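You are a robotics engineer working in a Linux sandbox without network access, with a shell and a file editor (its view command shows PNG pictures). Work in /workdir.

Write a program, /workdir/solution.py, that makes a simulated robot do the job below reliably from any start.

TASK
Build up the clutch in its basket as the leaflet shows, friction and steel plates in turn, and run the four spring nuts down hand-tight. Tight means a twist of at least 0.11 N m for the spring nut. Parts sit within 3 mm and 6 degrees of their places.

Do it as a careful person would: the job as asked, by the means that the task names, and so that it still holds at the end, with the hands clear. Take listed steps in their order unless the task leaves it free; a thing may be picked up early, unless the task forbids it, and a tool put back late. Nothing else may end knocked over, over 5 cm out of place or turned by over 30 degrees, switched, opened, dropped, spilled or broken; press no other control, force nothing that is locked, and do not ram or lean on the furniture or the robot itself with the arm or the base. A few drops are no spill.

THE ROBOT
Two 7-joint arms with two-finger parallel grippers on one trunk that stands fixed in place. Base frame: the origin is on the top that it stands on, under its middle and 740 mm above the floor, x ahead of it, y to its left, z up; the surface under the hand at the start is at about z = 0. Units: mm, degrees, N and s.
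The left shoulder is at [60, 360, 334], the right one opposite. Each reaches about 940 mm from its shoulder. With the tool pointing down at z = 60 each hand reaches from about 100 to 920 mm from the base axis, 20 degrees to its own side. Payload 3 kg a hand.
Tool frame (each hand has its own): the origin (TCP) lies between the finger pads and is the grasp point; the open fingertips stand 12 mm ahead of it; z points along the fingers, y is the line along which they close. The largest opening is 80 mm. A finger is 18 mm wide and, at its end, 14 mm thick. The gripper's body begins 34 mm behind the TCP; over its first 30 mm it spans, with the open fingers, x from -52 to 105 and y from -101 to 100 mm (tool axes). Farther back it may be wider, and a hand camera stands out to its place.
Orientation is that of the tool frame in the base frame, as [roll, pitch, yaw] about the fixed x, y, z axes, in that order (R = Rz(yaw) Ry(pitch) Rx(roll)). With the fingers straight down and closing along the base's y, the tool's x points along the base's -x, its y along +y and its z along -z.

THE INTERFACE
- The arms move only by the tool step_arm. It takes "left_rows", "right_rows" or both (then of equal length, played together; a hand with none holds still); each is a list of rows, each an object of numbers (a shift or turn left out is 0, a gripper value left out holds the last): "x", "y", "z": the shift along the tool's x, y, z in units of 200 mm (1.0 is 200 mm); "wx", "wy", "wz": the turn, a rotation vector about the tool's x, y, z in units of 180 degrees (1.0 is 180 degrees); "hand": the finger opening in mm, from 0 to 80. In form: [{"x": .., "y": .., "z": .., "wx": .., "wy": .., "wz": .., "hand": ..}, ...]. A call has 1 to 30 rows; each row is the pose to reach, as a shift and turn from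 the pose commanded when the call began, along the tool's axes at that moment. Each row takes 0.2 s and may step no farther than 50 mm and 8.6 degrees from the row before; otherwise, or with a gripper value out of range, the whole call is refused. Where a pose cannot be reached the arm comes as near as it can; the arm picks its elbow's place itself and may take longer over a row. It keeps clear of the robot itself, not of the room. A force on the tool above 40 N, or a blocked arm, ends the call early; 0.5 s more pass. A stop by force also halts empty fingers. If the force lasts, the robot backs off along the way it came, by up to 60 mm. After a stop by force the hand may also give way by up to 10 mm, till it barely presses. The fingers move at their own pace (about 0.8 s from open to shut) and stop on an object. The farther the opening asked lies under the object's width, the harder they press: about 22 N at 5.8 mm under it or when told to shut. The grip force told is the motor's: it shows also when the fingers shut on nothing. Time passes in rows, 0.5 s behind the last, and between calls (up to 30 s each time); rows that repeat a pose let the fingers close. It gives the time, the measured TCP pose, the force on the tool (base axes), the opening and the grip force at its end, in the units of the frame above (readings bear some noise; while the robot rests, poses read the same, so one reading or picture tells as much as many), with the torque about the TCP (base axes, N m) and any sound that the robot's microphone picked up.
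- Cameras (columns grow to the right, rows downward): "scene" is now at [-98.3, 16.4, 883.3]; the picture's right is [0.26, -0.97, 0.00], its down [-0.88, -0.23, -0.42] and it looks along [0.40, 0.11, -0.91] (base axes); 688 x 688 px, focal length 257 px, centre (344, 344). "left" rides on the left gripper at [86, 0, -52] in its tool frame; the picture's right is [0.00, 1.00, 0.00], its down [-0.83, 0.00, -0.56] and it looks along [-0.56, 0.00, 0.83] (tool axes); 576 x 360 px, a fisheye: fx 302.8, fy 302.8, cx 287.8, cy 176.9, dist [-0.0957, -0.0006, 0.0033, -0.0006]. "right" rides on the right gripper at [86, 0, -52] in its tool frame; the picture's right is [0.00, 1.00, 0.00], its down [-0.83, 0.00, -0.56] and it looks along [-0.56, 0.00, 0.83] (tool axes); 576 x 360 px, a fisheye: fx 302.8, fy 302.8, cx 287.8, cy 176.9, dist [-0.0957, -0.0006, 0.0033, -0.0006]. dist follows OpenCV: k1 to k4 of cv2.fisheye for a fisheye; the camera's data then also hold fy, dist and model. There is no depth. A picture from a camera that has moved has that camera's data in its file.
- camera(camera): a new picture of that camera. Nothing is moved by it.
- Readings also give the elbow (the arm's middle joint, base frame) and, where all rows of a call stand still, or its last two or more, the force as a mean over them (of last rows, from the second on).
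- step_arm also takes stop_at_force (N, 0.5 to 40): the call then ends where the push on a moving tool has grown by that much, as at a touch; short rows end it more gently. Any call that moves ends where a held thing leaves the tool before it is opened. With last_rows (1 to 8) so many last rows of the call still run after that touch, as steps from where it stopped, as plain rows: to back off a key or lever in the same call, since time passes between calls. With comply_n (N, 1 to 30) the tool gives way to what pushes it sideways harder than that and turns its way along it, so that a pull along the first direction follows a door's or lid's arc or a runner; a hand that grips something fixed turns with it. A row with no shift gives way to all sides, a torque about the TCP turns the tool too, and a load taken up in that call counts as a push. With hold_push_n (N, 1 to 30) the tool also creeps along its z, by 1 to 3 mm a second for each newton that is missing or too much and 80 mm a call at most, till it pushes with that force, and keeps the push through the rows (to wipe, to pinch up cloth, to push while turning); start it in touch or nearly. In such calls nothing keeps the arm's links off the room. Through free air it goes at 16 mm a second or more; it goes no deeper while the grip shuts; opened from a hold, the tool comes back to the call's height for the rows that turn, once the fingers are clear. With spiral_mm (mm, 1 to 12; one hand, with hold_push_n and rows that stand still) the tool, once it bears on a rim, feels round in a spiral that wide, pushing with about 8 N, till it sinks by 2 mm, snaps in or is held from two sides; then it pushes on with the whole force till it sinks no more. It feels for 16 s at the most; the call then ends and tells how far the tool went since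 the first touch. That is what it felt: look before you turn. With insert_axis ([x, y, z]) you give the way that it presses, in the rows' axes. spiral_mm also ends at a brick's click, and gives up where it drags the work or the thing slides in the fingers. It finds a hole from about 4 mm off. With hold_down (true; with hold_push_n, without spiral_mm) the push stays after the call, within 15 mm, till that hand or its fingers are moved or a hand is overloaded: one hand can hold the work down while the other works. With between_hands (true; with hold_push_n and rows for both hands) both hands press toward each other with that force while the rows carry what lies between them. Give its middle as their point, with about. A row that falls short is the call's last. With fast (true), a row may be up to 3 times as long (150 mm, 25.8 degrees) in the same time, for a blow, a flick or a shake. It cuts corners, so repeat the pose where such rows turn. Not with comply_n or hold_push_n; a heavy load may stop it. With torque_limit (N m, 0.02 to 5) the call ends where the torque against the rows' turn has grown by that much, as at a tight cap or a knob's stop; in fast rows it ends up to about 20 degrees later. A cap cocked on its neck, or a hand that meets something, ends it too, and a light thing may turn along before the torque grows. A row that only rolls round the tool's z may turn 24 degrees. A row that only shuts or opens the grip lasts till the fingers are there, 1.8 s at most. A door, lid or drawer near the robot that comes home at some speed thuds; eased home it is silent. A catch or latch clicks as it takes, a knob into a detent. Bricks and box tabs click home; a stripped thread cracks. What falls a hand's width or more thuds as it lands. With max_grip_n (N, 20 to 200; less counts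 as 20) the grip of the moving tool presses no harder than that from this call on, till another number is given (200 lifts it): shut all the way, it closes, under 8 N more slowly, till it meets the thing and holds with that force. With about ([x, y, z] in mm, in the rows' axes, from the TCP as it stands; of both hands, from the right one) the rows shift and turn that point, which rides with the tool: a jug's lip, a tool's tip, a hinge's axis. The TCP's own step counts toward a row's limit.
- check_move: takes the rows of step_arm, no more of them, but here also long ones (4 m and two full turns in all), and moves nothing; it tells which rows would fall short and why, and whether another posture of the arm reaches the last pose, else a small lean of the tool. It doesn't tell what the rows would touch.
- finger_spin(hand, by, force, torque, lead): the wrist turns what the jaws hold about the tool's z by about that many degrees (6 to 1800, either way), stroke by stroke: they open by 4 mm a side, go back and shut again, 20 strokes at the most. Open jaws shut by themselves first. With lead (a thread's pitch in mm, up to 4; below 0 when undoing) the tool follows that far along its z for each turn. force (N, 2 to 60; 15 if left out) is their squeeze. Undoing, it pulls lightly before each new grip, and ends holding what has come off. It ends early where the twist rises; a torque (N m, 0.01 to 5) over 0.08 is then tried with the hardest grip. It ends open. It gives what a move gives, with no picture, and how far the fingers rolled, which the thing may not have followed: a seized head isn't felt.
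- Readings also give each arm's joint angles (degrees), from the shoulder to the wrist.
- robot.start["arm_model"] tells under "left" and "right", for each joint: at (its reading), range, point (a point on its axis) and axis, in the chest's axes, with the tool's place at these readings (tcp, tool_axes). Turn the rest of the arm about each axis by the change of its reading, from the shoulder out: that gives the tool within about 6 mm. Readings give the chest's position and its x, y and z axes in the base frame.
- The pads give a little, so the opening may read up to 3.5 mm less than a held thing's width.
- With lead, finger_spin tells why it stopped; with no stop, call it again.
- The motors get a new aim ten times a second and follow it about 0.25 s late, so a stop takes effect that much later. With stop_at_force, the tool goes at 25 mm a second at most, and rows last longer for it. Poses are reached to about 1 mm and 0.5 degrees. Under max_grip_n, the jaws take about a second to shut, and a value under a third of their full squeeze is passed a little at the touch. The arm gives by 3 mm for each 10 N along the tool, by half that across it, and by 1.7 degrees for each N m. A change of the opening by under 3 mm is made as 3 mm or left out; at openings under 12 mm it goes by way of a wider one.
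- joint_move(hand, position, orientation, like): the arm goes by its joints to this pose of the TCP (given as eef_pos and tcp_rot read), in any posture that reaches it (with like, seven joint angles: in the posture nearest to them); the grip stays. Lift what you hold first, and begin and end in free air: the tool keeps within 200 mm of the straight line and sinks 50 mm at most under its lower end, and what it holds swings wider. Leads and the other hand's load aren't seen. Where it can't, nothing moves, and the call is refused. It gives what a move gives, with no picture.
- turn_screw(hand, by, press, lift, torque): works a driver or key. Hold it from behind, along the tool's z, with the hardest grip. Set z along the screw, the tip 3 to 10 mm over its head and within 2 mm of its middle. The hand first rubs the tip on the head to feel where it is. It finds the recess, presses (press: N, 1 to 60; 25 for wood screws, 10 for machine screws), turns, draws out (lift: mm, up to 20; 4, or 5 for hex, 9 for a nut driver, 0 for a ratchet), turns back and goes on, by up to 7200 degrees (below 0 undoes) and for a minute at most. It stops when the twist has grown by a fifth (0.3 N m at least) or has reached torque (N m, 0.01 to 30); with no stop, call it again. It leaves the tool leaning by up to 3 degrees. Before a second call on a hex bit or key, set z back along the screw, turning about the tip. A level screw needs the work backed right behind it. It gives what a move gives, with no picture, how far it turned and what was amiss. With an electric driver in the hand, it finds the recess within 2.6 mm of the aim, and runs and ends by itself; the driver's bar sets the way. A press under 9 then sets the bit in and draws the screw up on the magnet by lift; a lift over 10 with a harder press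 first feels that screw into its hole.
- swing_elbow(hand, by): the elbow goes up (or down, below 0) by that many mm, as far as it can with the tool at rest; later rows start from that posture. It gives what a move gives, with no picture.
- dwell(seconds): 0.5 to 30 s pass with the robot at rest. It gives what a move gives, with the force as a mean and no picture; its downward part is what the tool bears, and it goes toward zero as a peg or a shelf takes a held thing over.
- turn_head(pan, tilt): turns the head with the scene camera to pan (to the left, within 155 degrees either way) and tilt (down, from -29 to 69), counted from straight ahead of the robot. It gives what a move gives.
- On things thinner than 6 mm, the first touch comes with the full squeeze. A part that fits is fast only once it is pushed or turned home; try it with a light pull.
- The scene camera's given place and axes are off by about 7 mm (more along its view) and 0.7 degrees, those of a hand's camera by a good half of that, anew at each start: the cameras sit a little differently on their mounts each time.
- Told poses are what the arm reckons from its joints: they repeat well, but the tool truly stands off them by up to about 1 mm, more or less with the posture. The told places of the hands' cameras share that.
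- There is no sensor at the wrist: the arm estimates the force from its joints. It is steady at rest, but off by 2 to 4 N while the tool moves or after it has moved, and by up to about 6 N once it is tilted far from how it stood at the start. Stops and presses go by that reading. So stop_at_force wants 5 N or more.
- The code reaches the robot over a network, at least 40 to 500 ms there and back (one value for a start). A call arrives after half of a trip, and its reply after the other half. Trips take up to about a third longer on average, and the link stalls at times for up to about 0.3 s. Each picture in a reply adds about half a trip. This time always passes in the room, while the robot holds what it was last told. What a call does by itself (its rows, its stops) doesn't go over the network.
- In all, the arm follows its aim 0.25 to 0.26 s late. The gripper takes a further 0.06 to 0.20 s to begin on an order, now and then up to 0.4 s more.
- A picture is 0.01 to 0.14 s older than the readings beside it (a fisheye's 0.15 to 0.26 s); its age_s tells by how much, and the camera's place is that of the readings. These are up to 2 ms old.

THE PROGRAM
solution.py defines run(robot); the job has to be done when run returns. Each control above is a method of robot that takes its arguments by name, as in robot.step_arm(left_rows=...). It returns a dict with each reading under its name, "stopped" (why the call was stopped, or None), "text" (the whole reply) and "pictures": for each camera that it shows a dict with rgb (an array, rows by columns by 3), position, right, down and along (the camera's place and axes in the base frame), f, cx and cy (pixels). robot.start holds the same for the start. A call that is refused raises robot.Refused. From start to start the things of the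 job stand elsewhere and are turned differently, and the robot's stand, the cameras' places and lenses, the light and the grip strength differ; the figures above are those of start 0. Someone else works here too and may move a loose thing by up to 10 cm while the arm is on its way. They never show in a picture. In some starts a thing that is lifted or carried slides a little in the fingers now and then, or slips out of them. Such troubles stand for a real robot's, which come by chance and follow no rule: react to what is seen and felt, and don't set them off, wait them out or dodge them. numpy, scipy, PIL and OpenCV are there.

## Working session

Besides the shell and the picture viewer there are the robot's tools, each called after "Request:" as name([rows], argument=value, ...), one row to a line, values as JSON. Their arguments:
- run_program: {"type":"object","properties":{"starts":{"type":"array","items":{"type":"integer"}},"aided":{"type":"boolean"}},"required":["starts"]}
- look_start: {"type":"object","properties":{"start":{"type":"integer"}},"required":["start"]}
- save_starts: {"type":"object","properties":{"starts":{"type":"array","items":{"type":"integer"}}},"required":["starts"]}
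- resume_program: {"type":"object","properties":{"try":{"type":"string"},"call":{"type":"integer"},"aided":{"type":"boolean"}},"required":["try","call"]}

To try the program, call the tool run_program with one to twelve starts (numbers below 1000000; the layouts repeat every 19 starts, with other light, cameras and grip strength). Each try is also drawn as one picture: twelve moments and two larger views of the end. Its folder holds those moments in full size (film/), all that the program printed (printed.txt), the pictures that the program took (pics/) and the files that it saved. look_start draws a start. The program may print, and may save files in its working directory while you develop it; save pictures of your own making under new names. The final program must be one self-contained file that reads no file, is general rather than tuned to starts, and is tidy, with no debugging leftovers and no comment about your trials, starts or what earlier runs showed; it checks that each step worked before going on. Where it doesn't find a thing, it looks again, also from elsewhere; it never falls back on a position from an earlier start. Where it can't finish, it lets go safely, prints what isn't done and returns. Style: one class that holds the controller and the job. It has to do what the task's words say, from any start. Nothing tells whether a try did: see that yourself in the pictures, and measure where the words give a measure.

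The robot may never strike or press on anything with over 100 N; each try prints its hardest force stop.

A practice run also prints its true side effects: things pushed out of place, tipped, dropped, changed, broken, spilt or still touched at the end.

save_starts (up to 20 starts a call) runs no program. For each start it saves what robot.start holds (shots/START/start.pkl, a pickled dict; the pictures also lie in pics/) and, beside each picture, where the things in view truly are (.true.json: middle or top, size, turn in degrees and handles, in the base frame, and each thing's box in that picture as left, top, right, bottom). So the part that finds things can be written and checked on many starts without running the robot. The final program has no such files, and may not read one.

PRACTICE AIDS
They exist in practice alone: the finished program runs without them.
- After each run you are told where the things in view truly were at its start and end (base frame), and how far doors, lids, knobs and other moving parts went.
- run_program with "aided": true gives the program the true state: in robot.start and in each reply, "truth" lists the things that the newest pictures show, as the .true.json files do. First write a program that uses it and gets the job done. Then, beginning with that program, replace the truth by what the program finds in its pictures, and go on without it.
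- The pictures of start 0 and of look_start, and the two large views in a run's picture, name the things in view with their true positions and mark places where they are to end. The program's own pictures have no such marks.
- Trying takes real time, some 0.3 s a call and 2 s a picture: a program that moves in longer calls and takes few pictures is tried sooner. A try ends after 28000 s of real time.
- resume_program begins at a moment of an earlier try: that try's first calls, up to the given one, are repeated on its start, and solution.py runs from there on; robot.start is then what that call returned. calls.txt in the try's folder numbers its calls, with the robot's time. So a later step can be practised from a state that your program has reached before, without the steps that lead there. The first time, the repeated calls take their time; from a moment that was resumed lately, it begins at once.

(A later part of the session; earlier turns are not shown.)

```bash
cd /workdir; cat src/a_geometry.py src/b_parts.py src/d_room.py
```

```text
"""Builds up a motorcycle clutch in its basket with two arms and their hand cameras (units: mm, degrees, N)."""
from contextlib import suppress
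from itertools import product
from types import SimpleNamespace as Record

import cv2
import numpy as np
from scipy.ndimage import gaussian_filter1d, maximum_filter
from scipy.spatial.transform import Rotation


# ---------------------------------------------------------------- poses (4 x 4 matrices)

def pose(x=0.0, y=0.0, z=0.0, rx=0.0, ry=0.0, rz=0.0):
    """A shift and a rotation vector as one matrix."""
    T = np.eye(4)
    T[:3, :3] = cv2.Rodrigues(np.radians([float(rx), ry, rz]))[0]
    T[:3, 3] = x, y, z
    return T


def numbers(T):
    """The six numbers that pose() makes T of."""
    return np.r_[T[:3, 3], Rotation.from_matrix(T[:3, :3]).as_rotvec(degrees=True)]


def inverse(T):
    return np.linalg.inv(T)


def carry(T, points):
    return np.asarray(points, float) @ T[:3, :3].T + T[:3, 3]


def nudged(T, *change):
    """T shifted, and turned about its own origin, along the axes of the frame that it is given in."""
    moved = pose(*change)
    moved[:3, :3] = moved[:3, :3] @ T[:3, :3]
    moved[:3, 3] += T[:3, 3]
    return moved


def heading(T):
    """The turn about the vertical, read from the y axis, which stays level when T is pitched."""
    return np.degrees(np.arctan2(-T[0, 1], T[1, 1]))


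def lean(T):
    return np.degrees(np.arccos(np.clip(T[2, 2], -1, 1)))


def apart(A, B):
    return np.hypot(*(A[:2, 3] - B[:2, 3]))


def wrap(angle, period=360.0):
    return (angle + period / 2) % period - period / 2


def line(poses, pace):
    """Steps of at most pace mm and 8 degrees from pose to pose."""
    path = []
    for first, last in zip(poses, poses[1:]):
        change = numbers(inverse(first) @ last)
        count = int(max(np.linalg.norm(change[:3]) / pace, np.linalg.norm(change[3:]) / 8)) + 1
        path += [first @ pose(*change * (i + 1) / count) for i in range(count)]
    return path


def tool(x, y, z, yaw=0.0, pitch=0.0):
    """A hand that points down; with pitch its fingers swing toward its camera's side."""
    return pose(x, y, z, rz=yaw) @ pose(ry=pitch + 180)


# ---------------------------------------------------------------- the parts

def shape(radius, *layers, **facts):
    """Stacks layers (z0, z1, outline test[, edges seen: t top, b bottom, s sides]) to a solid with its edges.

    The layers' heights count from the part's foot, its frame lies half way up.
    """
    cell, spacing, height = 0.1 + 0.05 * (radius > 45), 0.6 + radius / 50, max(layer[1] for layer in layers)
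    half = int(radius / cell) + 12
    x, y = np.meshgrid(*[np.arange(-half, half + 1, dtype=np.float32) * cell] * 2)
    r, angle = np.hypot(x, y), np.arctan2(y, x)
    eighth, quarter = wrap(angle, np.pi / 4), wrap(angle - np.pi / 4, np.pi / 2)
    g = Record(r=r, square=np.maximum(abs(x), abs(y)), along8=r * np.cos(eighth), across8=abs(r * np.sin(eighth)),
               along4=r * np.cos(quarter), across4=abs(r * np.sin(quarter)))
    g.post = np.hypot(g.along4 - POST_CIRCLE, g.across4)
    part = Record(radius=radius, height=height, cell=cell, half=half, slabs=[], walls=[], **facts)
    points, tangents = [], []
    for z0, z1, test, *seen in layers:
        z0, z1, seen, solid = z0 - height / 2, z1 - height / 2, seen[0] if seen else 'tbs', np.uint8(test(g))
        if z1 > z0:
            part.slabs.append((z0, z1, cv2.erode(solid, np.ones((3, 3))) > 0))
        for chain in cv2.findContours(solid, cv2.RETR_LIST, cv2.CHAIN_APPROX_NONE)[0]:
            line = gaussian_filter1d((chain[:, 0] - half) * cell, 2, axis=0, mode='wrap')
            ahead, behind = np.roll(line, -5, 0) - line, line - np.roll(line, 5, 0)
            way = (ahead + behind) / np.linalg.norm(ahead + behind, axis=1, keepdims=True)
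            bend = abs(wrap(np.arctan2(*ahead.T) - np.arctan2(*behind.T), 2 * np.pi))
            length = np.cumsum(np.linalg.norm(line - np.roll(line, 1, 0), axis=1))
            picks = np.searchsorted(length, np.arange(0, length[-1], spacing))
            picks = picks[bend[picks] < 0.4]
            for z in [z0] * ('b' in seen) + [z1] * ('t' in seen):
                points.append(np.c_[line[picks], np.full(len(picks), z)])
                tangents.append(np.c_[way[picks], np.zeros(len(picks))])
            if 's' in seen and z1 - z0 > 2.5:
                corner = (bend > 0.7) & (bend >= np.roll(bend, 1)) & (bend > np.roll(bend, -1))
                smooth = gaussian_filter1d(way, 6, axis=0, mode='wrap')
                part.walls.append((line, smooth, corner, bend < 0.4, np.arange(z0 + 1, z1 - 0.5, spacing)))
    part.points, part.tangents = np.vstack(points), np.vstack(tangents)
    return part


POST_CIRCLE = 26.0
# period: the turn after which a part looks the same (0: round); tint: its log red/green, log blue/green and
# log brightness against its surroundings, between the radii of band; proof: how well tint and edges together
# must match before a blot in a picture counts as this part.
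PARTS = {
    'basket': shape(
        76, (9, 25.5, lambda g: g.square < 70, 't'), (25.5, 42.4, lambda g: g.r < 63, 't'),
        (42.4, 67.5, lambda g: (g.r > 56.8) & (g.r < 63) & (g.across8 > 7.9)),
        (67.5, 70.8, lambda g: (g.r > 59.2) & (g.r < 62.1) & (g.across8 > 10.3), 't'),
        (42.4, 59, lambda g: g.square < 7.25, 'ts'), (59, 61, lambda g: g.square < 5.2, 't'),
        period=90, tint=(-0.47, 0.13, -0.4), band=(68, 88)),
    'hub': shape(
        55, (0, 3, lambda g: g.r < 55, 'tb'), (3, 15.2, lambda g: (g.r < 38.4) & (g.square > 7.3), 't'),
        (3, 13, lambda g: (g.r < 41.2) & (g.r > 37) & (g.across8 > 4.5)), (15.2, 41.8, lambda g: g.post < 5.6),
        (41.8, 56, lambda g: g.post < 3, 's'), (56, 58.5, lambda g: g.post < 2, 't'),
        period=90, tint=(-0.13, 0.23, 0), band=(0, 55), proof=0.85),
    'pressure plate': shape(
        55.5, (0, 3.8, lambda g: (g.r < 55.3) & (g.post > 6.3), 'tb'), (3.8, 15.8, lambda g: g.r < 13.2),
        period=90, tint=(-0.18, 0.29, 0), band=(0, 55), proof=0.95),
    'friction plate': shape(
        64, (0, 2.3, lambda g: ((g.r < 55.45) | (g.along8 < 63.4) & (g.across8 < 6.3)) & (g.r > 43), 't'),
        (2.3, 3, lambda g: (g.r < 55) & (g.r > 43.5), ''),
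        period=45, tint=(0.16, 0, -0.19), band=(43, 55), proof=0.7),
    'steel plate': shape(
        55.5, (0, 1, lambda g: (g.r < 55.5) & ((g.r > 42.1) | (g.along8 > 39) & (g.across8 < 3)), 't'),
        (1, 1.8, lambda g: (g.r < 55) & (g.r > 42.6), ''),
        period=45, tint=(-0.19, 0.33, 0), band=(42, 55), proof=1.05),
    'lifter': shape(
        36, (0, 4.4, lambda g: ((g.r < 16.4) | (g.along4 < 35) & (g.across4 < 9) & (g.along4 + g.across4 < 40))
             & (g.post > 3.5) & (g.r > 5.9), 'tb'),
        (4.4, 9.2, lambda g: (g.r < 16.4) & (g.r > 14.2), 't'),
        period=90, tint=(0, -0.39, 0), band=(0, 35), proof=0.65),
    'washer': shape(
        19, (0, 3, lambda g: (g.r < 19) & (g.r > 10.4), 'tb'),
        period=0, tint=(0.03, -0.46, 0), band=(10, 19), proof=0.75),
    'bearing': shape(
        13, (0, 8.8, lambda g: (g.r < 13) & (g.r > 5.4)), (8.8, 8.8, lambda g: (g.r < 11) & (g.r > 7.5), 't'),
        period=0, tint=(-0.25, 0.5, 0), band=(0, 13), proof=0.8),
    'spring': shape(
        9, (0, 24, lambda g: (g.r < 8.95) & (g.r > 6.5)),
        period=0, tint=(0.73, 0.11, -0.9), band=(0, 10), proof=0.75),
    'pin': shape(
        8, (0, 7.6, lambda g: g.r < 4.2, 'bs'), (7.6, 16, lambda g: g.r < 7.9), (16, 18, lambda g: g.r < 6.5, 't'),
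        period=0, tint=(0.07, -0.64, 0), band=(0, 8), proof=0.7),
    'nut': shape(
        8, (0, 2.4, lambda g: g.r < 6.5, 'b'), (2.4, 15, lambda g: (g.r < 7.9) & (g.r > 3.3)),
        period=0, tint=(-0.1, 0.16, -0.65), band=(0, 8), proof=0.7)}


def ways(kind):
    """The turns in which a part may rest on a level top: upright and, if it is slim, lying or upside down."""
    part = PARTS[kind]
    found = [pose(rz=yaw) for yaw in np.arange(0, max(part.period, 1), 280 / part.radius)]
    if part.height > 1.5 * part.radius:
        found += [pose(rz=yaw) @ pose(ry=90) for yaw in range(0, 180 if kind == 'spring' else 360, 20)]
        found += [pose(ry=180)] * (kind != 'spring')
    return found


def foot(part, T):
    """The height of the part's lowest point."""
    return T[2, 3] - abs(T[2, 2]) * part.height / 2 - np.hypot(*T[:2, 2]) * part.radius


def blocked(part, points, eye):
    """Which points the part hides from the eye (all in the part's own frame)."""
    ray = eye - points
    reach = np.linalg.norm(ray, axis=1)
    ray /= reach[:, None]
    nearest, span = -np.sum(points * ray, axis=1), part.radius + part.height / 2
    first, last = np.maximum(nearest - span, 0.4), np.minimum(nearest + span, reach)
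    rise = np.where(abs(ray[:, 2]) < 1e-4, 1e-4, ray[:, 2])
    hidden = np.zeros(len(points), bool)
    for z0, z1, solid in part.slabs:
        a, b = (z0 + 0.1 - points[:, 2]) / rise, (z1 - 0.1 - points[:, 2]) / rise
        a, b = np.maximum(np.minimum(a, b), first), np.minimum(np.maximum(a, b), last)
        ask = np.flatnonzero((b > a) & ~hidden)
        t = a[ask, None] + (b - a)[ask, None] * np.linspace(0, 1, 16)
        cells = np.rint((points[ask, None, :2] + t[..., None] * ray[ask, None, :2]) / part.cell).astype(int)
        cells = np.clip(cells + part.half, 0, 2 * part.half)
        hidden[ask] = solid[cells[..., 1], cells[..., 0]].any(axis=1)
    return hidden


def edges(part, eye):
    """Points and directions of the part's edges and outlines that the eye sees."""
    points, tangents = [part.points], [part.tangents]
    for line, way, corner, even, heights in part.walls:
        facing = np.sign(way[:, 0] * (eye[1] - line[:, 1]) - way[:, 1] * (eye[0] - line[:, 0]))
        feet = line[corner | even & (facing != np.roll(facing, 1))]
        points.append(np.c_[np.repeat(feet, len(heights), 0), np.tile(heights, len(feet))])
        tangents.append(np.tile([0, 0, 1.0], (len(feet) * len(heights), 1)))
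    points, tangents = np.vstack(points), np.vstack(tangents)
    seen = ~blocked(part, points, eye)
    return points[seen], tangents[seen]


# ---------------------------------------------------------------- the hand, the board and the leaflet's steps

def block(x0, x1, y0, y1, z0, z1, spacing):
    """Points on the faces of a box."""
    sides = [np.linspace(a, b, int((b - a) / spacing) + 2) for a, b in ((x0, x1), (y0, y1), (z0, z1))]
    grid = np.stack(np.meshgrid(*sides), -1)
    shell = np.ones(grid.shape[:3], bool)
    shell[1:-1, 1:-1, 1:-1] = False
    return grid[shell]


def hand_points(opening):
    finger = FINGER + [0, opening / 2, 0]
    return np.vstack([PALM, finger, finger * [1, -1, 1]])


def paint(heights, outline, top):
    """Raises a height map (1 mm cells) to top within the convex hull of some points."""
    hull = cv2.convexHull(np.int32(np.rint(outline[:, 1::-1] - MAP_CORNER[::-1])))
    column, row, width, height = cv2.boundingRect(np.clip(hull, 0, np.array(heights.shape[::-1], np.int32) - 1))
    inside = cv2.fillConvexPoly(np.zeros((height, width), np.uint8), np.int32(hull - [column, row]), 1)
    window = heights[row:row + height, column:column + width]
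    np.maximum(window, inside * np.float32(top), out=window)


def height_at(heights, points):
    cells = np.clip(np.rint(points[..., :2] - MAP_CORNER).astype(int), 0, np.array(heights.shape) - 1)
    return heights[cells[..., 0], cells[..., 1]]


def room(heights, placed, points):
    """How far the points of a placed body could sink before they touch the height map."""
    points = carry(placed, points)
    return np.min(points[:, 2] - height_at(heights, points))


def widened(heights, margin):
    return cv2.dilate(heights, cv2.getStructuringElement(cv2.MORPH_ELLIPSE if margin < 6 else 0, (2 * margin + 1,) * 2))


def circle(x, y, radius):
    angles = np.linspace(0, 2 * np.pi, 32, endpoint=False)
    return np.c_[x + radius * np.cos(angles), y + radius * np.sin(angles), 0 * angles]


TIP = 12.0
CAMERA = pose(86, 0, -51.6) @ pose(ry=-34.22) @ pose(rz=90)
FINGER_PROFILE = [(-1, 13), (14, 13), (-1, -8), (36, -34), (8, -34)]
FINGER = np.vstack([block(-9, 9, 0, 13.5, -5, TIP, 2.5), block(-10, 10, 2, 23, -19, -5, 4),
                    block(-11, 11, 8, 34, -34, -19, 4)])
PALM = np.vstack([block(-30, 30, -102, 102, -100, -32, 7), block(-52, -30, -22, 22, -85, -44, 7),
                  block(30, 105, -24, 24, -90, -50, 7), block(-55, 55, -55, 55, -270, -100, 14)])
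MAP_CORNER, MAP_SIZE = np.array([-150, -750]), (950, 1550)

# The work board as seen from the basket's axis: boxes (x0, x1, y0, y1, top) and posts (x, y, radius, top).
BOARD, RACK, TRUNK = 9.0, 16.0, 900.0
RACKS = [(178, y) for y in (-320, -160, 0, 160, 320)]
BOXES = ([(-81, 260, -420, 420, BOARD), (245, 261, -420, 420, 20)]
         + [(x - 60, x + 60, y + side - 3, y + side + 3, RACK) for x, y in RACKS for side in (-27, 27)]
         + [(43, 73, y - 2, y + 2, RACK) for y in (-139, -111)]
         + [(272 + rise * 0.38, 500, -250, 270, rise + 10) for rise in range(0, 330, 10)])
POSTS = [(13, y, 4.5, 17.2) for y in (-215, -270, -325, -380)] + [(73, -330, 11.5, 17.2)]
SPARE_PLACES = [(x, y) for x in (95, 150) for y in range(-360, 361, 40)]

# How each part is held from above: height of the fingertips over its foot, how much higher they may go, the
# width gripped, the opening on the way there (a smaller one grips from inside) and the hand's turn against the basket.
GRIPS = {kind: Record(tips=tips, slack=slack, width=width, opening=opening, turn=turn)
         for kind, tips, slack, width, opening, turn in [
             ('washer', -1.5, 2.2, 38, 52, 0), ('hub', 27, 0, 62.7, 78, 45), ('pressure plate', 6, 4, 26.4, 42, 0),
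             ('friction plate', -3.5, 4.2, 57, 42, 0), ('steel plate', -3.5, 4.2, 51.7, 37, 0),
             ('spring', 14.5, 3, 17.3, 31, 45), ('lifter', 0.8, 0.5, 70, 80, 45), ('nut', 7.5, 2.5, 16, 29, 45),
             ('bearing', 2.5, 2, 26, 39, 0), ('pin', 9.2, 2, 16, 29, 0)]}

# The leaflet's steps: the part, the part that locates it and its place on that, and three heights: of its foot when
# seated, of what the foot has to clear on the way in, and of what the fingertips would come down on.
STUDS = [circle(0, 0, POST_CIRCLE)[i, :2] for i in (4, 20, 12, 28)]
STEPS = [Record(kind=kind, on=on, place=place, foot=foot, entry=entry, ledge=ledge)
         for kind, on, place, foot, entry, ledge in [
             ('washer', 'basket', (0, 0), 43.2, 61, 42.6), ('hub', 'basket', (0, 0), 46.2, 71, 62),
             ('friction plate', 'basket', (0, 0), 49.6, 73, 62), ('steel plate', 'hub', (0, 0), 52.7, 73, 62),
             ('friction plate', 'basket', (0, 0), 54.5, 73, 62), ('steel plate', 'hub', (0, 0), 57.5, 73, 62),
             ('friction plate', 'basket', (0, 0), 59.3, 73, 62), ('pressure plate', 'hub', (0, 0), 62.3, 105, 66),
             *[('spring', 'hub', stud, 66.1, 105, 78) for stud in STUDS], ('lifter', 'hub', (0, 0), 90.2, 105, 66),
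             *[('nut', 'hub', stud, 94.6, 105, 99.6) for stud in STUDS],
             ('bearing', 'lifter', (0, 0), 94.6, 105, 99.6), ('pin', 'bearing', (0, 0), 95.8, 105, 103.5)]]
RINGS = 'friction plate', 'steel plate'
NUT_TORQUE, THREAD_PITCH, THREAD_LENGTH = 0.12, 1.0, 7.0
PITCHES = [0, 18, 30, 40, 47, 52, 57, -20, -28, -33]
LOOK_HEIGHT = 50.0

# Where a hand looks from: distance and bearing from its arm's base, height, the hand's turn and its pitch.
LOOKOUTS = {'right': [(330, 25, 170, 0, 40), (330, 72, 170, 0, 40), (560, 62, 190, 0, 34), (480, 35, 170, 0, 34)],
            'left': [(350, 22, 170, 0, 40), (420, -12, 170, 0, 34)]}
MORE_LOOKOUTS = {'right': [(310, 50, 120, 0, 30), (400, 10, 150, 0, 20), (420, 50, 140, 0, 25), (340, 90, 150, 0, 30),
                           (600, 45, 200, 0, 10), (520, 80, 190, 0, 25), (330, -5, 190, 0, 30)],
                 'left': [(340, -25, 170, 0, 35), (500, 5, 190, 0, 15), (330, 45, 170, 0, 30), (340, -60, 190, 0, 30)]}
PARKS = {'right': (400, -13, 350, 13, 0), 'left': (416, 35, 400, 35, 0)}
MIRROR = {'right': 1, 'left': -1}
```

```bash
cd /workdir; cat src/e_job.py
```

```text
class ClutchJob:
    """The controller of both arms and the job: find each part, fetch it, fit it and check that it sits."""

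    def __init__(self, robot):
        self.robot, self.state = robot, robot.start
        self.aim = {hand: self.told(hand) for hand in PARKS}
        self.base = {hand: np.add(robot.start['arm_model'][hand]['point'][0], robot.start['chest position'])
                     for hand in PARKS}
        self.mount = {hand: np.eye(4) for hand in PARKS}
        self.parked = set()
        self.site = None
        self.floor = np.zeros(MAP_SIZE, np.float32)
        self.seen_site = {}
        self.loose = []
        self.last_seen = {}
        self.misses = []
        self.fitted = []
        self.load = None

    # ------------------------------------------------------------ moving

    def told(self, hand):
        T = pose(*self.state[f'{hand}_eef_pos'])
        T[:3, :3] = Rotation.from_euler('xyz', self.state[f'{hand}_tcp_rot'], degrees=True).as_matrix()
        return T

    def width(self, hand):
        return self.state[f'{hand}_grip_width']

    def obey(self, hand, reply):
        """Takes over the reply to a call in which the robot chose the hand's way itself."""
        self.state = reply
        self.aim[hand] = self.told(hand)

    def rows(self, hand, path, opening=None):
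        extra = {} if opening is None else {'hand': float(np.clip(opening, 0, 80))}
        changes = [numbers(inverse(self.aim[hand]) @ T) / np.repeat([200, 180], 3) for T in path]
        return {f'{hand}_rows': [dict(zip(('x', 'y', 'z', 'wx', 'wy', 'wz'), c.tolist()), **extra) for c in changes]}

    def move(self, hand, *goals, pace=40.0, opening=None, rest=0, **options):
        """Goes straight from goal to goal, pace mm a row; tells whether the hand got through."""
        path = line([self.aim[hand], *goals], pace)
        path += path[-1:] * rest
        self.parked.discard(hand)
        for rows in (path[i:i + 30] for i in range(0, len(path), 30)):
            self.state = self.robot.step_arm(**self.rows(hand, rows, opening), **options)
            told, passed = self.told(hand), [self.aim[hand], *rows]
            lag = numbers(inverse(rows[-1]) @ told)
            if self.state['stopped']:
                self.aim[hand] = min(line(passed, 0.2), key=lambda T: np.linalg.norm(T[:3, 3] - told[:3, 3]))
                return False
            if np.abs(lag).max() > 2.5 and any('out of reach' in key for key in self.state):
                self.aim[hand] = told
                return False
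            # Rows count from the pose last commanded, which is never told: the readings keep its estimate true.
            whole, last = (np.linalg.norm(T[:3, 3] - rows[-1][:3, 3]) for T in (passed[0], passed[-2]))
            settled = whole > 3 and last < 13
            self.aim[hand] = rows[-1] @ pose(*lag * 0.5 * settled)
        return True

    def rise(self, hand, by, **options):
        return self.move(hand, nudged(self.aim[hand], 0, 0, by), **options)

    def set_fingers(self, hand, opening):
        self.move(hand, self.aim[hand], opening=opening)

    def around(self, hand, T):
        """A pose as distance and bearing from the arm's base, height, the wrist's turn from that bearing, and pitch."""
        x, y = T[:2, 3] - self.base[hand][:2]
        bearing, fingers = np.degrees(np.arctan2(y, x)), (pose(rz=-heading(T)) @ T)[:3, 2]
        return np.array([np.hypot(x, y), bearing, T[2, 3], wrap(MIRROR[hand] * (heading(T) - bearing) - 45) + 45,
                         np.degrees(np.arctan2(-fingers[0], -fingers[2]))])

    def from_around(self, hand, distance, bearing, z, turn, pitch):
        x, y = self.base[hand][:2] + distance * pose(rz=bearing)[:2, 0]
        return tool(x, y, z, bearing + MIRROR[hand] * turn, pitch)

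    def arc(self, hand, first, last, pace):
        """Poses from one to the other that swing round the arm's base and keep the wrist within its range."""
        a, b = self.around(hand, first), self.around(hand, last)
        change = np.abs(b - a)
        length = np.linalg.norm([change[0], np.radians(change[1]) * max(a[0], b[0]), change[2]])
        count = int(max(length, 5 * np.hypot((b - a) @ [0, 1, 0, MIRROR[hand], 0], change[4])) / pace) + 1
        return [self.from_around(hand, *p) for p in np.linspace(a, b, count + 1)[1:-1]] + [last]

    def travel(self, hand, goal, opening=None, ignore=None):
        """Goes up, over to above the goal and down to it, no higher than the things on the way demand."""
        heights = self.heights(ignore)
        heights = widened(heights * (heights < TRUNK), 12)
        body = np.vstack([hand_points(w) for w in (self.width(hand), opening or self.width(hand))])
        if self.load is not None:
            body = np.vstack([body, carry(self.load.held, PARTS[self.load.kind].points)])
        path = [self.aim[hand], *self.arc(hand, self.aim[hand], goal, 32)]
        need = np.array([np.clip(12 - room(heights, T, body), 0, 200) for T in path])
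        index = np.arange(len(path))
        need = np.maximum(need, np.maximum(need[np.maximum(index - 1, 0)], need[np.minimum(index + 1, index[-1])]))
        lifts = np.max(need - 14 * abs(index[:, None] - index), axis=1)
        path = [nudged(T, 0, 0, lift) for T, lift in zip(path, lifts)]
        if lifts[0] > 10 and not self.move(hand, path[0], pace=25 if self.load is None else 12):
            return False
        return self.move(hand, *path[1:], path[-1], goal, opening=opening, rest=1)

    def can_reach(self, hand, *goals):
        """Whether the arm can go through these poses, if need be after taking up a fresh posture."""
        self.make_way(hand)
        if np.abs(self.state[f'{hand}_joint angles'])[[2, 4]].max() > 55:
            self.park(hand)
        path = [T for first, last in zip([self.aim[hand], *goals], goals) for T in self.arc(hand, first, last, 200)]
        try:
            if 'every row is in reach' in self.robot.check_move(**self.rows(hand, path[-30:]))['text']:
                return True
        except self.robot.Refused:
            pass
        if hand in self.parked:
            return False
        self.park(hand)
        return self.can_reach(hand, *goals)

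    def park(self, hand):
        """Takes the hand out of the way and gives the arm its plain posture, with the elbow up."""
        if hand in self.parked:
            return
        home, (_, bearing, _, turn, _) = self.from_around(hand, *PARKS[hand]), PARKS[hand]
        if not self.travel(hand, home):
            self.rise(hand, max(230 - self.aim[hand][2, 3], 0), pace=20)
        if self.aim[hand][2, 3] > 150:
            angles = Rotation.from_matrix(home[:3, :3]).as_euler('xyz', degrees=True)
            with suppress(self.robot.Refused):
                self.obey(hand, self.robot.joint_move(hand=hand, position=home[:3, 3].tolist(), orientation=angles.tolist(),
                                                      like=[MIRROR[hand] * bearing, -25, 0, 140, 0, 65, -turn]))
        self.parked.add(hand)

    def make_way(self, hand):
        self.park('left' if hand == 'right' else 'right')

    # ------------------------------------------------------------ what is where

    def set_site(self, basket):
        """Fixes the frame of the basket's axis at table height, and with it the map of the board."""
        self.site = pose(*basket[:2, 3], rz=wrap(heading(basket), 90))
        self.seen_site = dict.fromkeys(PARKS, self.site)
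        self.fitted = [Record(kind='basket', pose=pose(z=PARTS['basket'].height / 2))]
        self.floor[:] = 0
        for x0, x1, y0, y1, top in BOXES:
            paint(self.floor, carry(self.site, block(x0, x1, y0, y1, 0, 0, 1000)), top)
        for x, y, radius, top in POSTS:
            paint(self.floor, carry(self.site, circle(x, y, radius)), top)
        paint(self.floor, carry(self.site, block(-70, 70, -70, 70, 0, 0, 1000)), 26)
        paint(self.floor, carry(self.site, circle(0, 0, 69)), 43)
        paint(self.floor, carry(self.site, circle(0, 0, 63)), PARTS['basket'].height)
        paint(self.floor, circle(0, 0, 52), TRUNK)
        paint(self.floor, block(-150, 800, -750, -468, 0, 0, 2000), 140)

    def heights(self, ignore=None):
        """The height map of the board with all that stands on it."""
        heights = self.floor.copy()
        things = [(t.kind, t.pose) for t in self.loose if t is not ignore]
        for kind, T in things + [(t.kind, self.site @ t.pose) for t in self.fitted[1:]]:
            points = carry(T, PARTS[kind].points)
            for top in np.unique(np.ceil(points[:, 2])) if PARTS[kind].radius > 30 else [points[:, 2].max()]:
                paint(heights, points[points[:, 2] > top - 1] if PARTS[kind].radius > 30 else points, top)
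        return heights

    # ------------------------------------------------------------ seeing

    def look(self, hand):
        picture = self.robot.camera(camera=hand)['pictures'][hand]
        view = prepare(picture, CAMERA @ self.mount[hand], self.width(hand))
        view.eye, view.hand = inverse(view.told @ self.mount[hand]), hand
        return view

    def look_from(self, hand, lookout):
        self.make_way(hand)
        self.travel(hand, self.from_around(hand, *lookout), opening=80)
        return self.look(hand)

    def find_basket(self, views):
        part, found = PARTS['basket'], []
        for view in views:
            plane = ground(view, level=25)
            for (x, y, _), _ in list(zip(*seeds(plane, part, plane.known)))[:2]:
                guesses = [pose(x, y, part.height / 2, rz=yaw) for yaw in range(-20, 21, 5)]
                _, T = max((match(view, part, T, 24, (-12, -4, 4, 12), 2.6) for T in guesses), key=lambda m: m[0])
                share, T = refine(view, part, T, (5, 5, 5, 0.5, 0.5, 3), 5)
                found.append((share * np.mean(in_sight(view, carry(view.eye @ T, part.points))), T))
        share, T = max(found, key=lambda f: f[0], default=(0, None))
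        return T if share > 0.25 else None

    def calibrate(self, hand):
        """Finds how the camera sits on the hand, from pictures of the basket all round."""
        distance, bearing = self.around(hand, self.site)[:2]
        distance = max(distance, 350)
        for higher in (0, 25):
            views = [self.look_from(hand, (distance, bearing, z + higher, turn, pitch))
                     for z, turn, pitch in ((135, 0, 30), (130, -80, 0), (120, 45, 0), (145, 160, 0))]
            if self.solve_mount(hand, views):
                return views
        raise RuntimeError(f'the {hand} camera cannot be set up on the basket')

    def solve_mount(self, hand, views):
        part, basket = PARTS['basket'], self.site @ self.fitted[0].pose
        matrix, vector = [], []
        for view in views:
            view.eye = inverse(view.told)
            seen = refine(view, part, match(view, part, basket, 24, range(-16, 17, 4), 3)[1], (4, 4, 4, 1, 1, 2), 5)[1]
            matrix.append(np.c_[-view.told[:3, :3], np.eye(3)[:, :2]])
            vector.append(seen[:3, 3] - basket[:3, 3])
        first = np.linalg.lstsq(np.vstack(matrix), np.concatenate(vector), rcond=None)[0]
        mount, basket = pose(*first[:3]), nudged(basket, *first[3:])
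        for reach in (7, 3):
            sights = [(view, part, lambda x, view=view, i=i: inverse(view.told @ pose(*x[10 + 6 * i:16 + 6 * i]) @ mount @ pose(*x[:6]))
                       @ nudged(basket, *x[6:9], 0, 0, x[9]), ()) for i, view in enumerate(views)]
            x, shares = fit(sights, [3] * 3 + [0.5] * 3 + [2, 2, 0.5, 2] + ([0.35] * 3 + [0.1] * 3) * len(views), reach)
            mount, basket = mount @ pose(*x[:6]), nudged(basket, *x[6:9], 0, 0, x[9])
        if shares.min() < 0.3:
            return False
        self.mount[hand] = mount
        if hand == 'right':
            self.set_site(basket)
        return True

    def locate(self, view, kind, point, reach, votes=None):
        """The likeliest way in which a part of this kind lies on the line of sight to a point low down on it.

        One picture can mislead about a slim part: the votes of earlier ones for each of its ways count, too.
        """
        part, camera, tries = PARTS[kind], inverse(view.eye)[:3, 3], []
        near = height_at(self.floor, np.vstack([circle(*point[:2], r) for r in np.arange(0, part.radius + 15, 3)]))
        for level in np.intersect1d(near, [0, BOARD, RACK][:2 + (part.radius > 15)]):
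            for index, way in enumerate(ways(kind)):
                up = -foot(part, way)
                x, y, _ = camera + (point - camera) * (level + min(up, 12) - camera[2]) / (point[2] - camera[2])
                score, T = match(view, part, pose(x, y, level + up) @ way, reach)
                tries.append((score - 0.3 * self.misfit(part, T), index, T))
        count = 2 if part.radius > 15 else 4 if votes is None else len(ways(kind))
        shares, poses = np.zeros(len(ways(kind))), {}
        for _, index, T in sorted(tries, key=lambda t: -t[0])[:count]:
            share, T = refine(view, part, T, (2, 2, 0.3, 0.3, 0.3, 6))
            share -= 0.15 * self.misfit(part, T) + 0.05 * (lean(T) > 135)
            if share > shares[index]:
                shares[index], poses[index] = share, T
        if not poses:
            return Record(share=0)
        votes = shares + (0 if votes is None or part.radius > 15 else 0.6 * votes)
        best = max(poses, key=lambda index: votes[index])
        return Record(kind=kind, pose=poses[best], share=shares[best], votes=votes,
                      range=np.linalg.norm(poses[best][:3, 3] - camera))

    def misfit(self, part, T):
        """Whether the part would float over the board's map or be sunk into it."""
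        points = carry(T, part.points)
        under = height_at(self.floor, points if part.radius > 15 else T[:3, 3] + circle(0, 0, 3)).max()
        sunk = height_at(self.floor, T[:3, 3] + 0.7 * (points - T[:3, 3])) > foot(part, T) + 3
        return under < foot(part, T) - 3 or np.mean(sunk) > 0.06

    def missing(self, kind):
        return sum(s.kind == kind for s in STEPS[len(self.fitted) - 1:]) - sum(t.kind == kind for t in self.loose)

    def recheck(self, view, thing):
        """Finds a known thing anew in a picture, or else strikes it off the list."""
        point = thing.pose[:3, 3] - [0, 0, max(PARTS[thing.kind].height / 2 - 12, 0)]
        found = self.locate(view, thing.kind, point, 6, thing.votes)
        if found.share > (0.16 if lean(thing.pose) > 45 else 0.24):
            vars(thing).update(vars(found))
        else:
            self.forget(thing)

    def notice(self, view, wanted=None):
        """Brings the list of loose things up to date with a picture."""
        camera = inverse(view.eye)[:3, 3]
        for thing in list(self.loose):
            distance = np.linalg.norm(thing.pose[:3, 3] - camera)
            if thing is wanted or distance < 0.75 * thing.range and self.clear_view(view, thing):
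                self.recheck(view, thing)
        for large in (True, False):
            kinds = {s.kind for s in STEPS[len(self.fitted) - 1:] if (PARTS[s.kind].radius > 15) == large}
            if any(self.missing(kind) > 0 for kind in kinds):
                self.discover(view, [kind for kind in PARTS if kind in kinds], large)

    def discover(self, view, kinds, large):
        """Lists things of these kinds that a picture shows beside the known ones; a blot goes to its best match."""
        plane, offers = ground(view), []
        free = self.unexplained(view, plane.points, large)
        for kind in kinds:
            for point, likeness in list(zip(*seeds(plane, PARTS[kind], free)))[:7]:
                if np.mean(plane.known[np.linalg.norm(plane.points - point, axis=-1) < PARTS[kind].radius + 3]) > 0.85:
                    found = self.locate(view, kind, point, 8)
                    if found.share > 0.25 and found.share + likeness > PARTS[kind].proof:
                        offers.append((found.share + likeness, found))
        for _, found in sorted(offers, key=lambda offer: -offer[0]):
            radius = PARTS[found.kind].radius
            close = [t for t in self.loose if apart(t.pose, found.pose) < max(radius, PARTS[t.kind].radius) + 4]
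            if all(PARTS[t.kind].radius < radius - 10 for t in close):
                self.loose = [t for t in self.loose if not any(t is c for c in close)] + [found]
                found.votes *= 0
                self.recheck(view, found)

    def forget(self, thing):
        self.loose = [t for t in self.loose if t is not thing]

    def clear_view(self, view, thing):
        """Whether the thing, if it is still there, shows well in the picture."""
        others = [(PARTS[t.kind], view.eye @ t.pose) for t in self.loose if t is not thing and apart(t.pose, thing.pose) < 120]
        others.append((PARTS['basket'], view.eye @ self.site @ self.fitted[0].pose))
        sight = thing.pose[:3, 3] - inverse(view.eye)[:3, 3]
        points = carry(view.eye @ thing.pose, PARTS[thing.kind].points)
        return -sight[2] > 0.55 * np.linalg.norm(sight) and np.mean(in_sight(view, points, others)) > 0.9

    def unexplained(self, view, points, large):
        """Which points lie in the work area and are not hidden by a known thing (with large: by a large one)."""
        taken = np.zeros_like(view.valid)
        things = [(t.kind, t.pose) for t in self.loose if PARTS[t.kind].radius > 15 or not large]
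        for kind, T in things + [(t.kind, self.site @ t.pose) for t in self.fitted]:
            pixels = project(view, carry(view.eye @ T, PARTS[kind].points[::3]))
            pixels = pixels[np.abs(pixels - [view.cx, view.cy]).max(1) < 2 * view.f]
            if len(pixels):
                cv2.fillConvexPoly(taken, cv2.convexHull(np.int32(pixels)), 1)
        free = sample(taken, project(view, carry(view.eye, points)), cv2.INTER_NEAREST) == 0
        free &= (height_at(self.floor, points) < 22) & (points[..., 0] > 0) & (points[..., 1] < 660)
        for middle, radius in [(base[:2], 92) for base in self.base.values()] + [((0, 0), 75)]:
            free &= np.linalg.norm(points[..., :2] - middle, axis=-1) > radius
        return free
```

```bash
cd /workdir; cat src/f_work.py | head -330
```

```text
    def survey(self):
        """Finds the basket, sets up both cameras on it and lists the loose parts."""
        views = [self.look_from('right', lookout) for lookout in LOOKOUTS['right']]
        basket = self.find_basket(views[::-1][:2])
        for lookout in MORE_LOOKOUTS['right']:
            if basket is None:
                basket = self.find_basket([self.look_from('right', lookout)])
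        if basket is None:
            raise RuntimeError('the basket is not to be found')
        self.set_site(basket)
        views += self.calibrate('right')[:1]
        views += [self.look_from('left', lookout) for lookout in LOOKOUTS['left']] + self.calibrate('left')[:1]
        for view in views:
            view.eye = inverse(view.told @ self.mount[view.hand])
            self.notice(view)
        for kind in ('hub', 'pressure plate'):
            self.search(kind)

    def search(self, kind, near=None):
        """Looks round, beginning near a given pose, until a loose part of this kind is known."""
        lookouts = [(hand, lookout) for hand in PARKS for lookout in LOOKOUTS[hand] + MORE_LOOKOUTS[hand]]
        if near is None:
            near = self.last_seen.get(kind, self.site @ pose(y=250 if PARTS[kind].radius > 50 else -300))
        lookouts.sort(key=lambda at: apart(self.from_around(at[0], *at[1]) @ CAMERA, near)
                      + 150 * (at[0] in self.parked))
        for hand, lookout in lookouts:
            if any(thing.kind == kind for thing in self.loose):
                break
            self.notice(self.look_from(hand, lookout))
        return [thing for thing in self.loose if thing.kind == kind]

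    # ------------------------------------------------------------ planning

    def strain(self, hand, T):
        """A rough cost of a pose for the arm; infinite where it is plainly out of reach."""
        fingers, turn = T[:3, 2], self.around(hand, T)[3]
        to_shoulder = self.base[hand] - T[:3, 3] + 207 * fingers
        aside = to_shoulder - (to_shoulder @ fingers) * fingers
        to_shoulder -= 88 * aside / np.linalg.norm(aside)
        stretch, level = np.linalg.norm(to_shoulder), np.hypot(*to_shoulder[:2])
        if not (215 < stretch < 700 and -105 < turn < 195):
            return np.inf
        forearm = np.arctan2(to_shoulder[2], level) + np.arccos((stretch ** 2 + 47600) / (786 * stretch))
        wrist = 78 + np.degrees(np.arcsin(fingers[:2] @ to_shoulder[:2] / level) - forearm)
        if wrist < -10:
            return np.inf
        return (12 * ((turn - 35) / 120) ** 2 + 0.4 * max(260 - stretch, stretch - 640, 0) + max(18 - wrist, 0)
                + 14 * (hand == 'left'))

    def grasp(self, thing, yaw, pitch, heights):
        """One way to take a thing, or None where the hand has no room."""
        part, grip, (x, y, z) = PARTS[thing.kind], GRIPS[thing.kind], thing.pose[:3, 3]
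        width, tips, slack, margin = grip.width, grip.tips, grip.slack, grip.opening - grip.width
        if lean(thing.pose) > 45 and abs(pose(rz=yaw)[:3, 1] @ thing.pose[:3, 2]) < 0.7:
            T, slack = tool(x, y, z, yaw, pitch) @ pose(z=-10.3), 2.0
        else:
            if lean(thing.pose) > 45:
                width, tips, slack = part.height, 3.0, 7.0
            corner = 8.6 * np.cos(np.radians(pitch)) + 9 * abs(np.sin(np.radians(pitch)))
            T = tool(x, y, foot(part, thing.pose) + tips + corner, yaw, pitch) @ pose(z=8.6 - TIP)
        body = np.vstack([hand_points(width), hand_points(width + margin)[len(PALM):]])
        lift = max(0.5 - room(heights[0], T, body), 0)
        if lift > slack:
            return None
        T = nudged(T, 0, 0, lift)
        return Record(pose=T, yaw=yaw, pitch=pitch, width=width, opening=min(width + margin, 80), body=body,
                      cost=0.4 * abs(pitch) + 3 * lift + sum(12 * (room(wider, T, body) < 0) for wider in heights[1:]))

    def grasps(self, thing, heights):
        """The ways in which either hand may take a thing, the best first."""
        part, found = PARTS[thing.kind], []
        if 45 < lean(thing.pose) < 135:
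            yaws = np.degrees(np.arctan2(*thing.pose[1::-1, 2])) + np.arange(0, 360, 90)
        else:
            yaws = heading(thing.pose) + GRIPS[thing.kind].turn + np.arange(0, 360, part.period or 15)
        pitches = PITCHES if part.radius < 10 else PITCHES[:4] if part.height > 15 else [0]
        for yaw, pitch in product(yaws, pitches):
            take = self.grasp(thing, yaw, pitch, heights)
            for hand in PARKS if take else ():
                again = sum(miss.hand == hand and apart(miss.pose, take.pose) < 15 and abs(wrap(miss.yaw - yaw)) < 25
                            and abs(miss.pitch - pitch) < 12 for miss in self.misses)
                found.append(Record(**{**vars(take), 'cost': take.cost + 40 * again + self.strain(hand, take.pose)}, hand=hand))
        return sorted((take for take in found if take.cost < np.inf), key=lambda take: take.cost)

    def support(self, step):
        """The fitted part that locates a step's part."""
        return [thing for thing in self.fitted if thing.kind == step.on][-1]

    def seat(self, step, support):
        """A step's part in its place, given the pose of the part that locates it."""
        x, y, _ = carry(pose(*support[:2, 3], rz=heading(support)), [*step.place, 0])
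        return pose(x, y, step.foot + PARTS[step.kind].height / 2, rz=heading(support))

    def hand_at(self, step, support, held, yaw):
        """The hand's pose, turned near yaw, that sets the held part in its place."""
        part, seat = PARTS[step.kind], self.seat(step, support)
        lying = tool(0, 0, 0, yaw) @ held
        twist = heading(lying) - heading(seat)
        return seat @ pose(rz=twist - (wrap(twist, part.period) if part.period else 0)) @ inverse(held)

    def way_in(self, step, take, held):
        """The hand's pose with the part in its place, for a part held upright from above."""
        if take.pitch or lean(take.pose @ held) > 10 or step.kind == 'nut' and take.hand == 'left':
            return None
        support = self.seen_site[take.hand] @ self.support(step).pose
        goals = [self.hand_at(step, support, held, heading(self.site) + GRIPS[step.kind].turn + yaw)
                 for yaw in range(0, 360, 90)]
        goal = min(goals, key=lambda T: self.strain(take.hand, T))
        return goal if self.strain(take.hand, goal) < np.inf else None

    def way_down(self, kind, take, held, heights, stand):
        """The hand's pose that sets a part down, standing or lying, where the right hand can take it from above."""
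        part, best, least = PARTS[kind], None, np.inf
        places = carry(self.site, [(x, y, 0) for x, y in (SPARE_PLACES if part.radius < 40 else RACKS)])
        places = sorted(places, key=lambda place: np.hypot(*(place - take.pose[:3, 3])[:2]))
        clear = [place for place in places if self.strain('right', tool(*place)) < 15
                 and all(np.hypot(*(t.pose[:3, 3] - place)[:2]) > PARTS[t.kind].radius + part.radius + 25 for t in self.loose)
                 and (part.radius > 40 or height_at(self.floor, circle(*place[:2], part.radius + 8)).max() <= BOARD)]
        for pitch in PITCHES:
            tilt = lean(tool(0, 0, 0, 0, pitch) @ held)
            off = abs(tilt - 90) if not stand else min(tilt, 180 - tilt) if kind == 'spring' else tilt
            if off > (11 if part.radius < 10 else 5):
                continue
            for (x, y, _), yaw in product(clear[:6], range(0, 360, 30)):
                T = tool(0, 0, 0, yaw, pitch)
                P = T @ held
                T = nudged(T, x - P[0, 3], y - P[1, 3], (RACK if part.radius > 40 else BOARD) - foot(part, P))
                lift = max(1 - room(heights, T, take.body), 0)
                outward = P[:3, 2] @ pose(rz=self.around('right', T)[1])[:3, 0]
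                cost = (self.strain(take.hand, T) + 0.3 * abs(pitch) + 2 * off + 8 * lift + 0.04 * apart(T, take.pose)
                        + (0 if stand else 40 * (1 - (abs(outward) if kind == 'spring' else outward)))
                        + (abs(wrap(heading(P) - heading(self.site), part.period)) if part.period else 0))
                if lift < 3 and cost < least:
                    best, least = nudged(T, 0, 0, lift), cost
        return best

    def maps(self, thing):
        heights = self.heights(thing)
        return [widened(heights, margin) for margin in (1, 3, 5)]

    def plan(self, things, step):
        """How to fit one of the things at once, else how to set it down better; None if none can be taken."""
        options = []
        for thing in things:
            heights = self.maps(thing)
            options += [(take, thing, heights[2]) for take in self.grasps(thing, heights)]
        options.sort(key=lambda option: option[0].cost)
        for aim in ('fit', 'stand', 'lay')[step is None:]:
            refused = []
            for take, thing, heights in options:
                if len(refused) > 24 or any(t is thing and r.hand == take.hand and abs(r.pitch - take.pitch) < 3
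                                            and abs(wrap(r.yaw - take.yaw)) < 20 for r, t in refused):
                    continue
                held = inverse(take.pose) @ thing.pose
                goal = (self.way_in(step, take, held) if aim == 'fit'
                        else self.way_down(thing.kind, take, held, heights, aim == 'stand'))
                if goal is not None:
                    above = nudged(take.pose, 0, 0, LOOK_HEIGHT)
                    if self.can_reach(take.hand, above, take.pose, above, nudged(goal, 0, 0, 50), goal):
                        return Record(**vars(take), thing=thing, aim=aim, goal=goal)
                    refused.append((take, thing))
        return None

    # ------------------------------------------------------------ handling

    def lower(self, hand, *goals, pace=2, force=6):
        """Feels down to the last of the poses; tells how far above it the hand has come to rest."""
        self.move(hand, *goals, pace=pace, stop_at_force=force)
        return self.told(hand)[2, 3] - goals[-1][2, 3]

    def holding(self, hand):
        return abs(self.width(hand) - self.load.width) < 3

    def let_go(self, hand, rise=LOOK_HEIGHT):
        self.set_fingers(hand, self.load.opening)
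        self.load = None
        self.move(hand, nudged(self.aim[hand], 0, 0, 12), nudged(self.aim[hand], 0, 0, rise), pace=12, rest=1)

    def keeps_hold(self, hand):
        """Whether the load is still in the hand; if it has slipped out, looks for it below."""
        if self.load is not None and not self.holding(hand):
            self.last_seen[self.load.kind] = self.told(hand)
            self.load.opening = 80
            self.let_go(hand, max(150 - self.aim[hand][2, 3], 12))
            self.notice(self.look(hand))
        return self.load is not None

    def bring(self, hand, goal):
        """Carries the load to a pose, at the second go from a fresh posture; tells whether it has arrived."""
        for _ in range(2):
            arrived = self.travel(hand, goal)
            if not self.keeps_hold(hand) or arrived:
                return self.load is not None
            self.park(hand)
            if not self.keeps_hold(hand):
                break
        return False

    def pick(self, plan):
        """Looks at the planned thing from close by and takes it; tells whether the hand holds it."""
        hand, thing, part, expected = plan.hand, plan.thing, PARTS[plan.thing.kind], plan.thing.pose
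        self.last_seen[thing.kind] = expected
        self.misses.append(plan)
        if not self.travel(hand, nudged(plan.pose, 0, 0, LOOK_HEIGHT), min(plan.opening + abs(plan.pitch) / 2, 80)):
            return False
        far = self.look(hand)
        self.notice(far, thing)
        if not any(t is thing for t in self.loose):
            return False
        change = numbers(thing.pose @ inverse(expected))[3:]
        turn = wrap(change[2], part.period) if part.period else 0
        if 45 < lean(thing.pose) < 135:
            turn = wrap(np.degrees(np.arctan2(*thing.pose[1::-1, 2]) - np.arctan2(*expected[1::-1, 2])), 180 if thing.kind == 'spring' else 360)
        if apart(thing.pose, expected) > 12 or abs(turn) > 20 or abs(lean(thing.pose) - lean(expected)) > 45:
            self.misses.pop()
            return False
        take = self.grasp(thing, plan.yaw + turn, plan.pitch, self.maps(thing))
        if take is None:
            return False
        self.move(hand, nudged(take.pose, 0, 0, 30), opening=take.opening, pace=12, rest=1)
        if not self.grip(hand, thing, take, far):
            self.forget(thing)
            self.notice(self.look(hand))
            return False
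        self.misses.pop()
        self.forget(thing)
        return True

    def grip(self, hand, thing, take, far):
        """Goes down round a thing and grips it; if that fails, goes up again empty."""
        if self.lower(hand, take.pose, pace=4) > 1.6:
            self.rise(hand, LOOK_HEIGHT, pace=12, rest=1)
            return False
        self.set_fingers(hand, 0 if take.opening > take.width else take.width + 9)
        self.load = Record(kind=thing.kind, width=take.width, opening=take.opening, pose=take.pose, hand=hand)
        if not self.holding(hand):
            self.let_go(hand)
            return False
        self.load.width = self.width(hand)
        self.load.held = self.measure_hold(far, self.look(hand), PARTS[thing.kind], thing.pose)
        return True

    def measure_hold(self, far, near, part, seen):
        """The part's pose in the hand, from the pictures before and after gripping; the fingers have centred it."""
        hand = self.told(near.hand)
        held = inverse(hand) @ seen
        centring = pose(y=-held[1, 3])

        def before(x):
            return hand @ nudged(held, *x[:6])

        def after(x):
            return nudged(centring @ held, x[0] + x[6], x[7], x[2], x[3], x[4], x[5] + x[8])

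        x, _ = fit([(far, part, lambda x: far.eye @ before(x), ()), (near, part, lambda x: near.eye @ hand @ after(x), ())],
                   (1.5, 1.5, 0.7, 0.4, 0.4, 1.5, 0.2 + 0.5 * (part.radius > 30), 0.5, 2))
        return after(x)

    def set_down(self, hand, goal):
        """Carries the load to a free place and leaves it there."""
        kind = self.load.kind
        if not self.bring(hand, nudged(goal, 0, 0, 14)):
            return
        gap = self.lower(hand, nudged(goal, 0, 0, -0.5))
        if not self.keeps_hold(hand) or gap > 2 and not self.state['stopped']:
            return
        thing = Record(kind=kind, pose=self.told(hand) @ self.load.held, share=0, range=0)
        thing.votes = np.array([0.15 * (way[:3, 2] @ thing.pose[:3, 2] > 0.9) for way in ways(kind)])
        self.load.opening += 8 * (PARTS[kind].radius < 10)
        self.let_go(hand)
        self.last_seen[kind] = thing.pose
        self.loose.append(thing)
        self.notice(self.look(hand), thing)

    def sight_assembly(self, view, kind, placed, spread):
        """Fits one part and the assembly to a picture; brings the assembly up to date, gives the part's share and pose."""
        site = self.seen_site[view.hand]
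        guides = [thing for thing in self.fitted if any(thing.kind == step.on for step in STEPS)]
        solids = [(PARTS[t.kind], view.eye @ site @ t.pose, t) for t in self.fitted] + [(PARTS[kind], view.eye @ placed, None)]

        def shifted(x):
            return nudged(site, *x[6:9], 0, 0, x[9])

        def moved(x, i):
            return nudged(guides[i].pose, *x[10 + 3 * i:12 + 3 * i], 0, 0, 0, x[12 + 3 * i])

        def sight(kind, thing, where):
            return view, PARTS[kind], lambda x: view.eye @ where(x), [(p, T) for p, T, t in solids if t is not thing]

        sights = [sight(kind, None, lambda x: nudged(placed, *x[:6]))]
        sights += [sight(t.kind, t, lambda x, i=i: shifted(x) @ moved(x, i)) for i, t in enumerate(guides)]
        x, shares = fit(sights, [*spread, 1.5, 1.5, 0.4, 0.7] + [0.01] * 3 + [0.2, 0.2, 0.5] * (len(guides) - 1), 3.5)
        self.seen_site[view.hand] = shifted(x)
        for i, thing in enumerate(guides):
            thing.pose = moved(x, i)
        return Record(pose=nudged(placed, *x[:6]), share=shares[0], shares=shares)

    def insert(self, hand, step, goal):
        """Brings the load over its place, lines it up by eye and feels it in; tells whether it is down."""
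        yaw, hover = heading(goal), step.entry + 4 - step.foot
        if not self.bring(hand, nudged(goal, 0, 0, 116 - step.foot)):
            return False
        for _ in range(3):
            self.move(hand, nudged(goal, 0, 0, hover), pace=5, stop_at_force=6, rest=1)
            if not self.keeps_hold(hand):
                return False
            seen = self.sight_assembly(self.look(hand), step.kind, self.told(hand) @ self.load.held, (0.4, 0.3, 0.3, 0.5, 0.5, 0.7))
            self.load.held = inverse(self.told(hand)) @ seen.pose
            goal = self.hand_at(step, self.seen_site[hand] @ self.support(step).pose, self.load.held, yaw)
            rest = max(step.ledge + TIP - goal[2, 3], THREAD_LENGTH * (step.kind == 'nut'), 0)
            bottom = nudged(goal, 0, 0, rest - 2.5)
            gap = self.lower(hand, nudged(goal, 0, 0, hover - 1.5), bottom, force=8) - 2.5
            if gap > 1.8 and self.holding(hand):
                gap = self.lower(hand, bottom, pace=1, force=13) - 2.5
            if gap > 1.8 and self.holding(hand):
                self.obey(hand, self.robot.step_arm(**self.rows(hand, [self.aim[hand]] * 3), hold_push_n=8, spiral_mm=2.5))
                gap = self.told(hand)[2, 3] - goal[2, 3] - rest
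            if gap <= 1.8:
                if rest and step.kind != 'nut':
                    self.rise(hand, 1.3)
                return True
        self.rise(hand, 116 - step.foot - gap - rest, pace=8)
        return False

    def tighten(self, hand):
        """Runs the nut down till it resists twice, then pulls it up with the hardest grip; tells whether it resisted."""
        for _ in range(8):
            self.obey(hand, self.robot.finger_spin(hand=hand, by=720, torque=NUT_TORQUE, lead=THREAD_PITCH))
            if self.state['stopped'] and self.state['fingers rolled'] < 100:
                self.obey(hand, self.robot.finger_spin(hand=hand, by=150, force=60, torque=2 * NUT_TORQUE))
```

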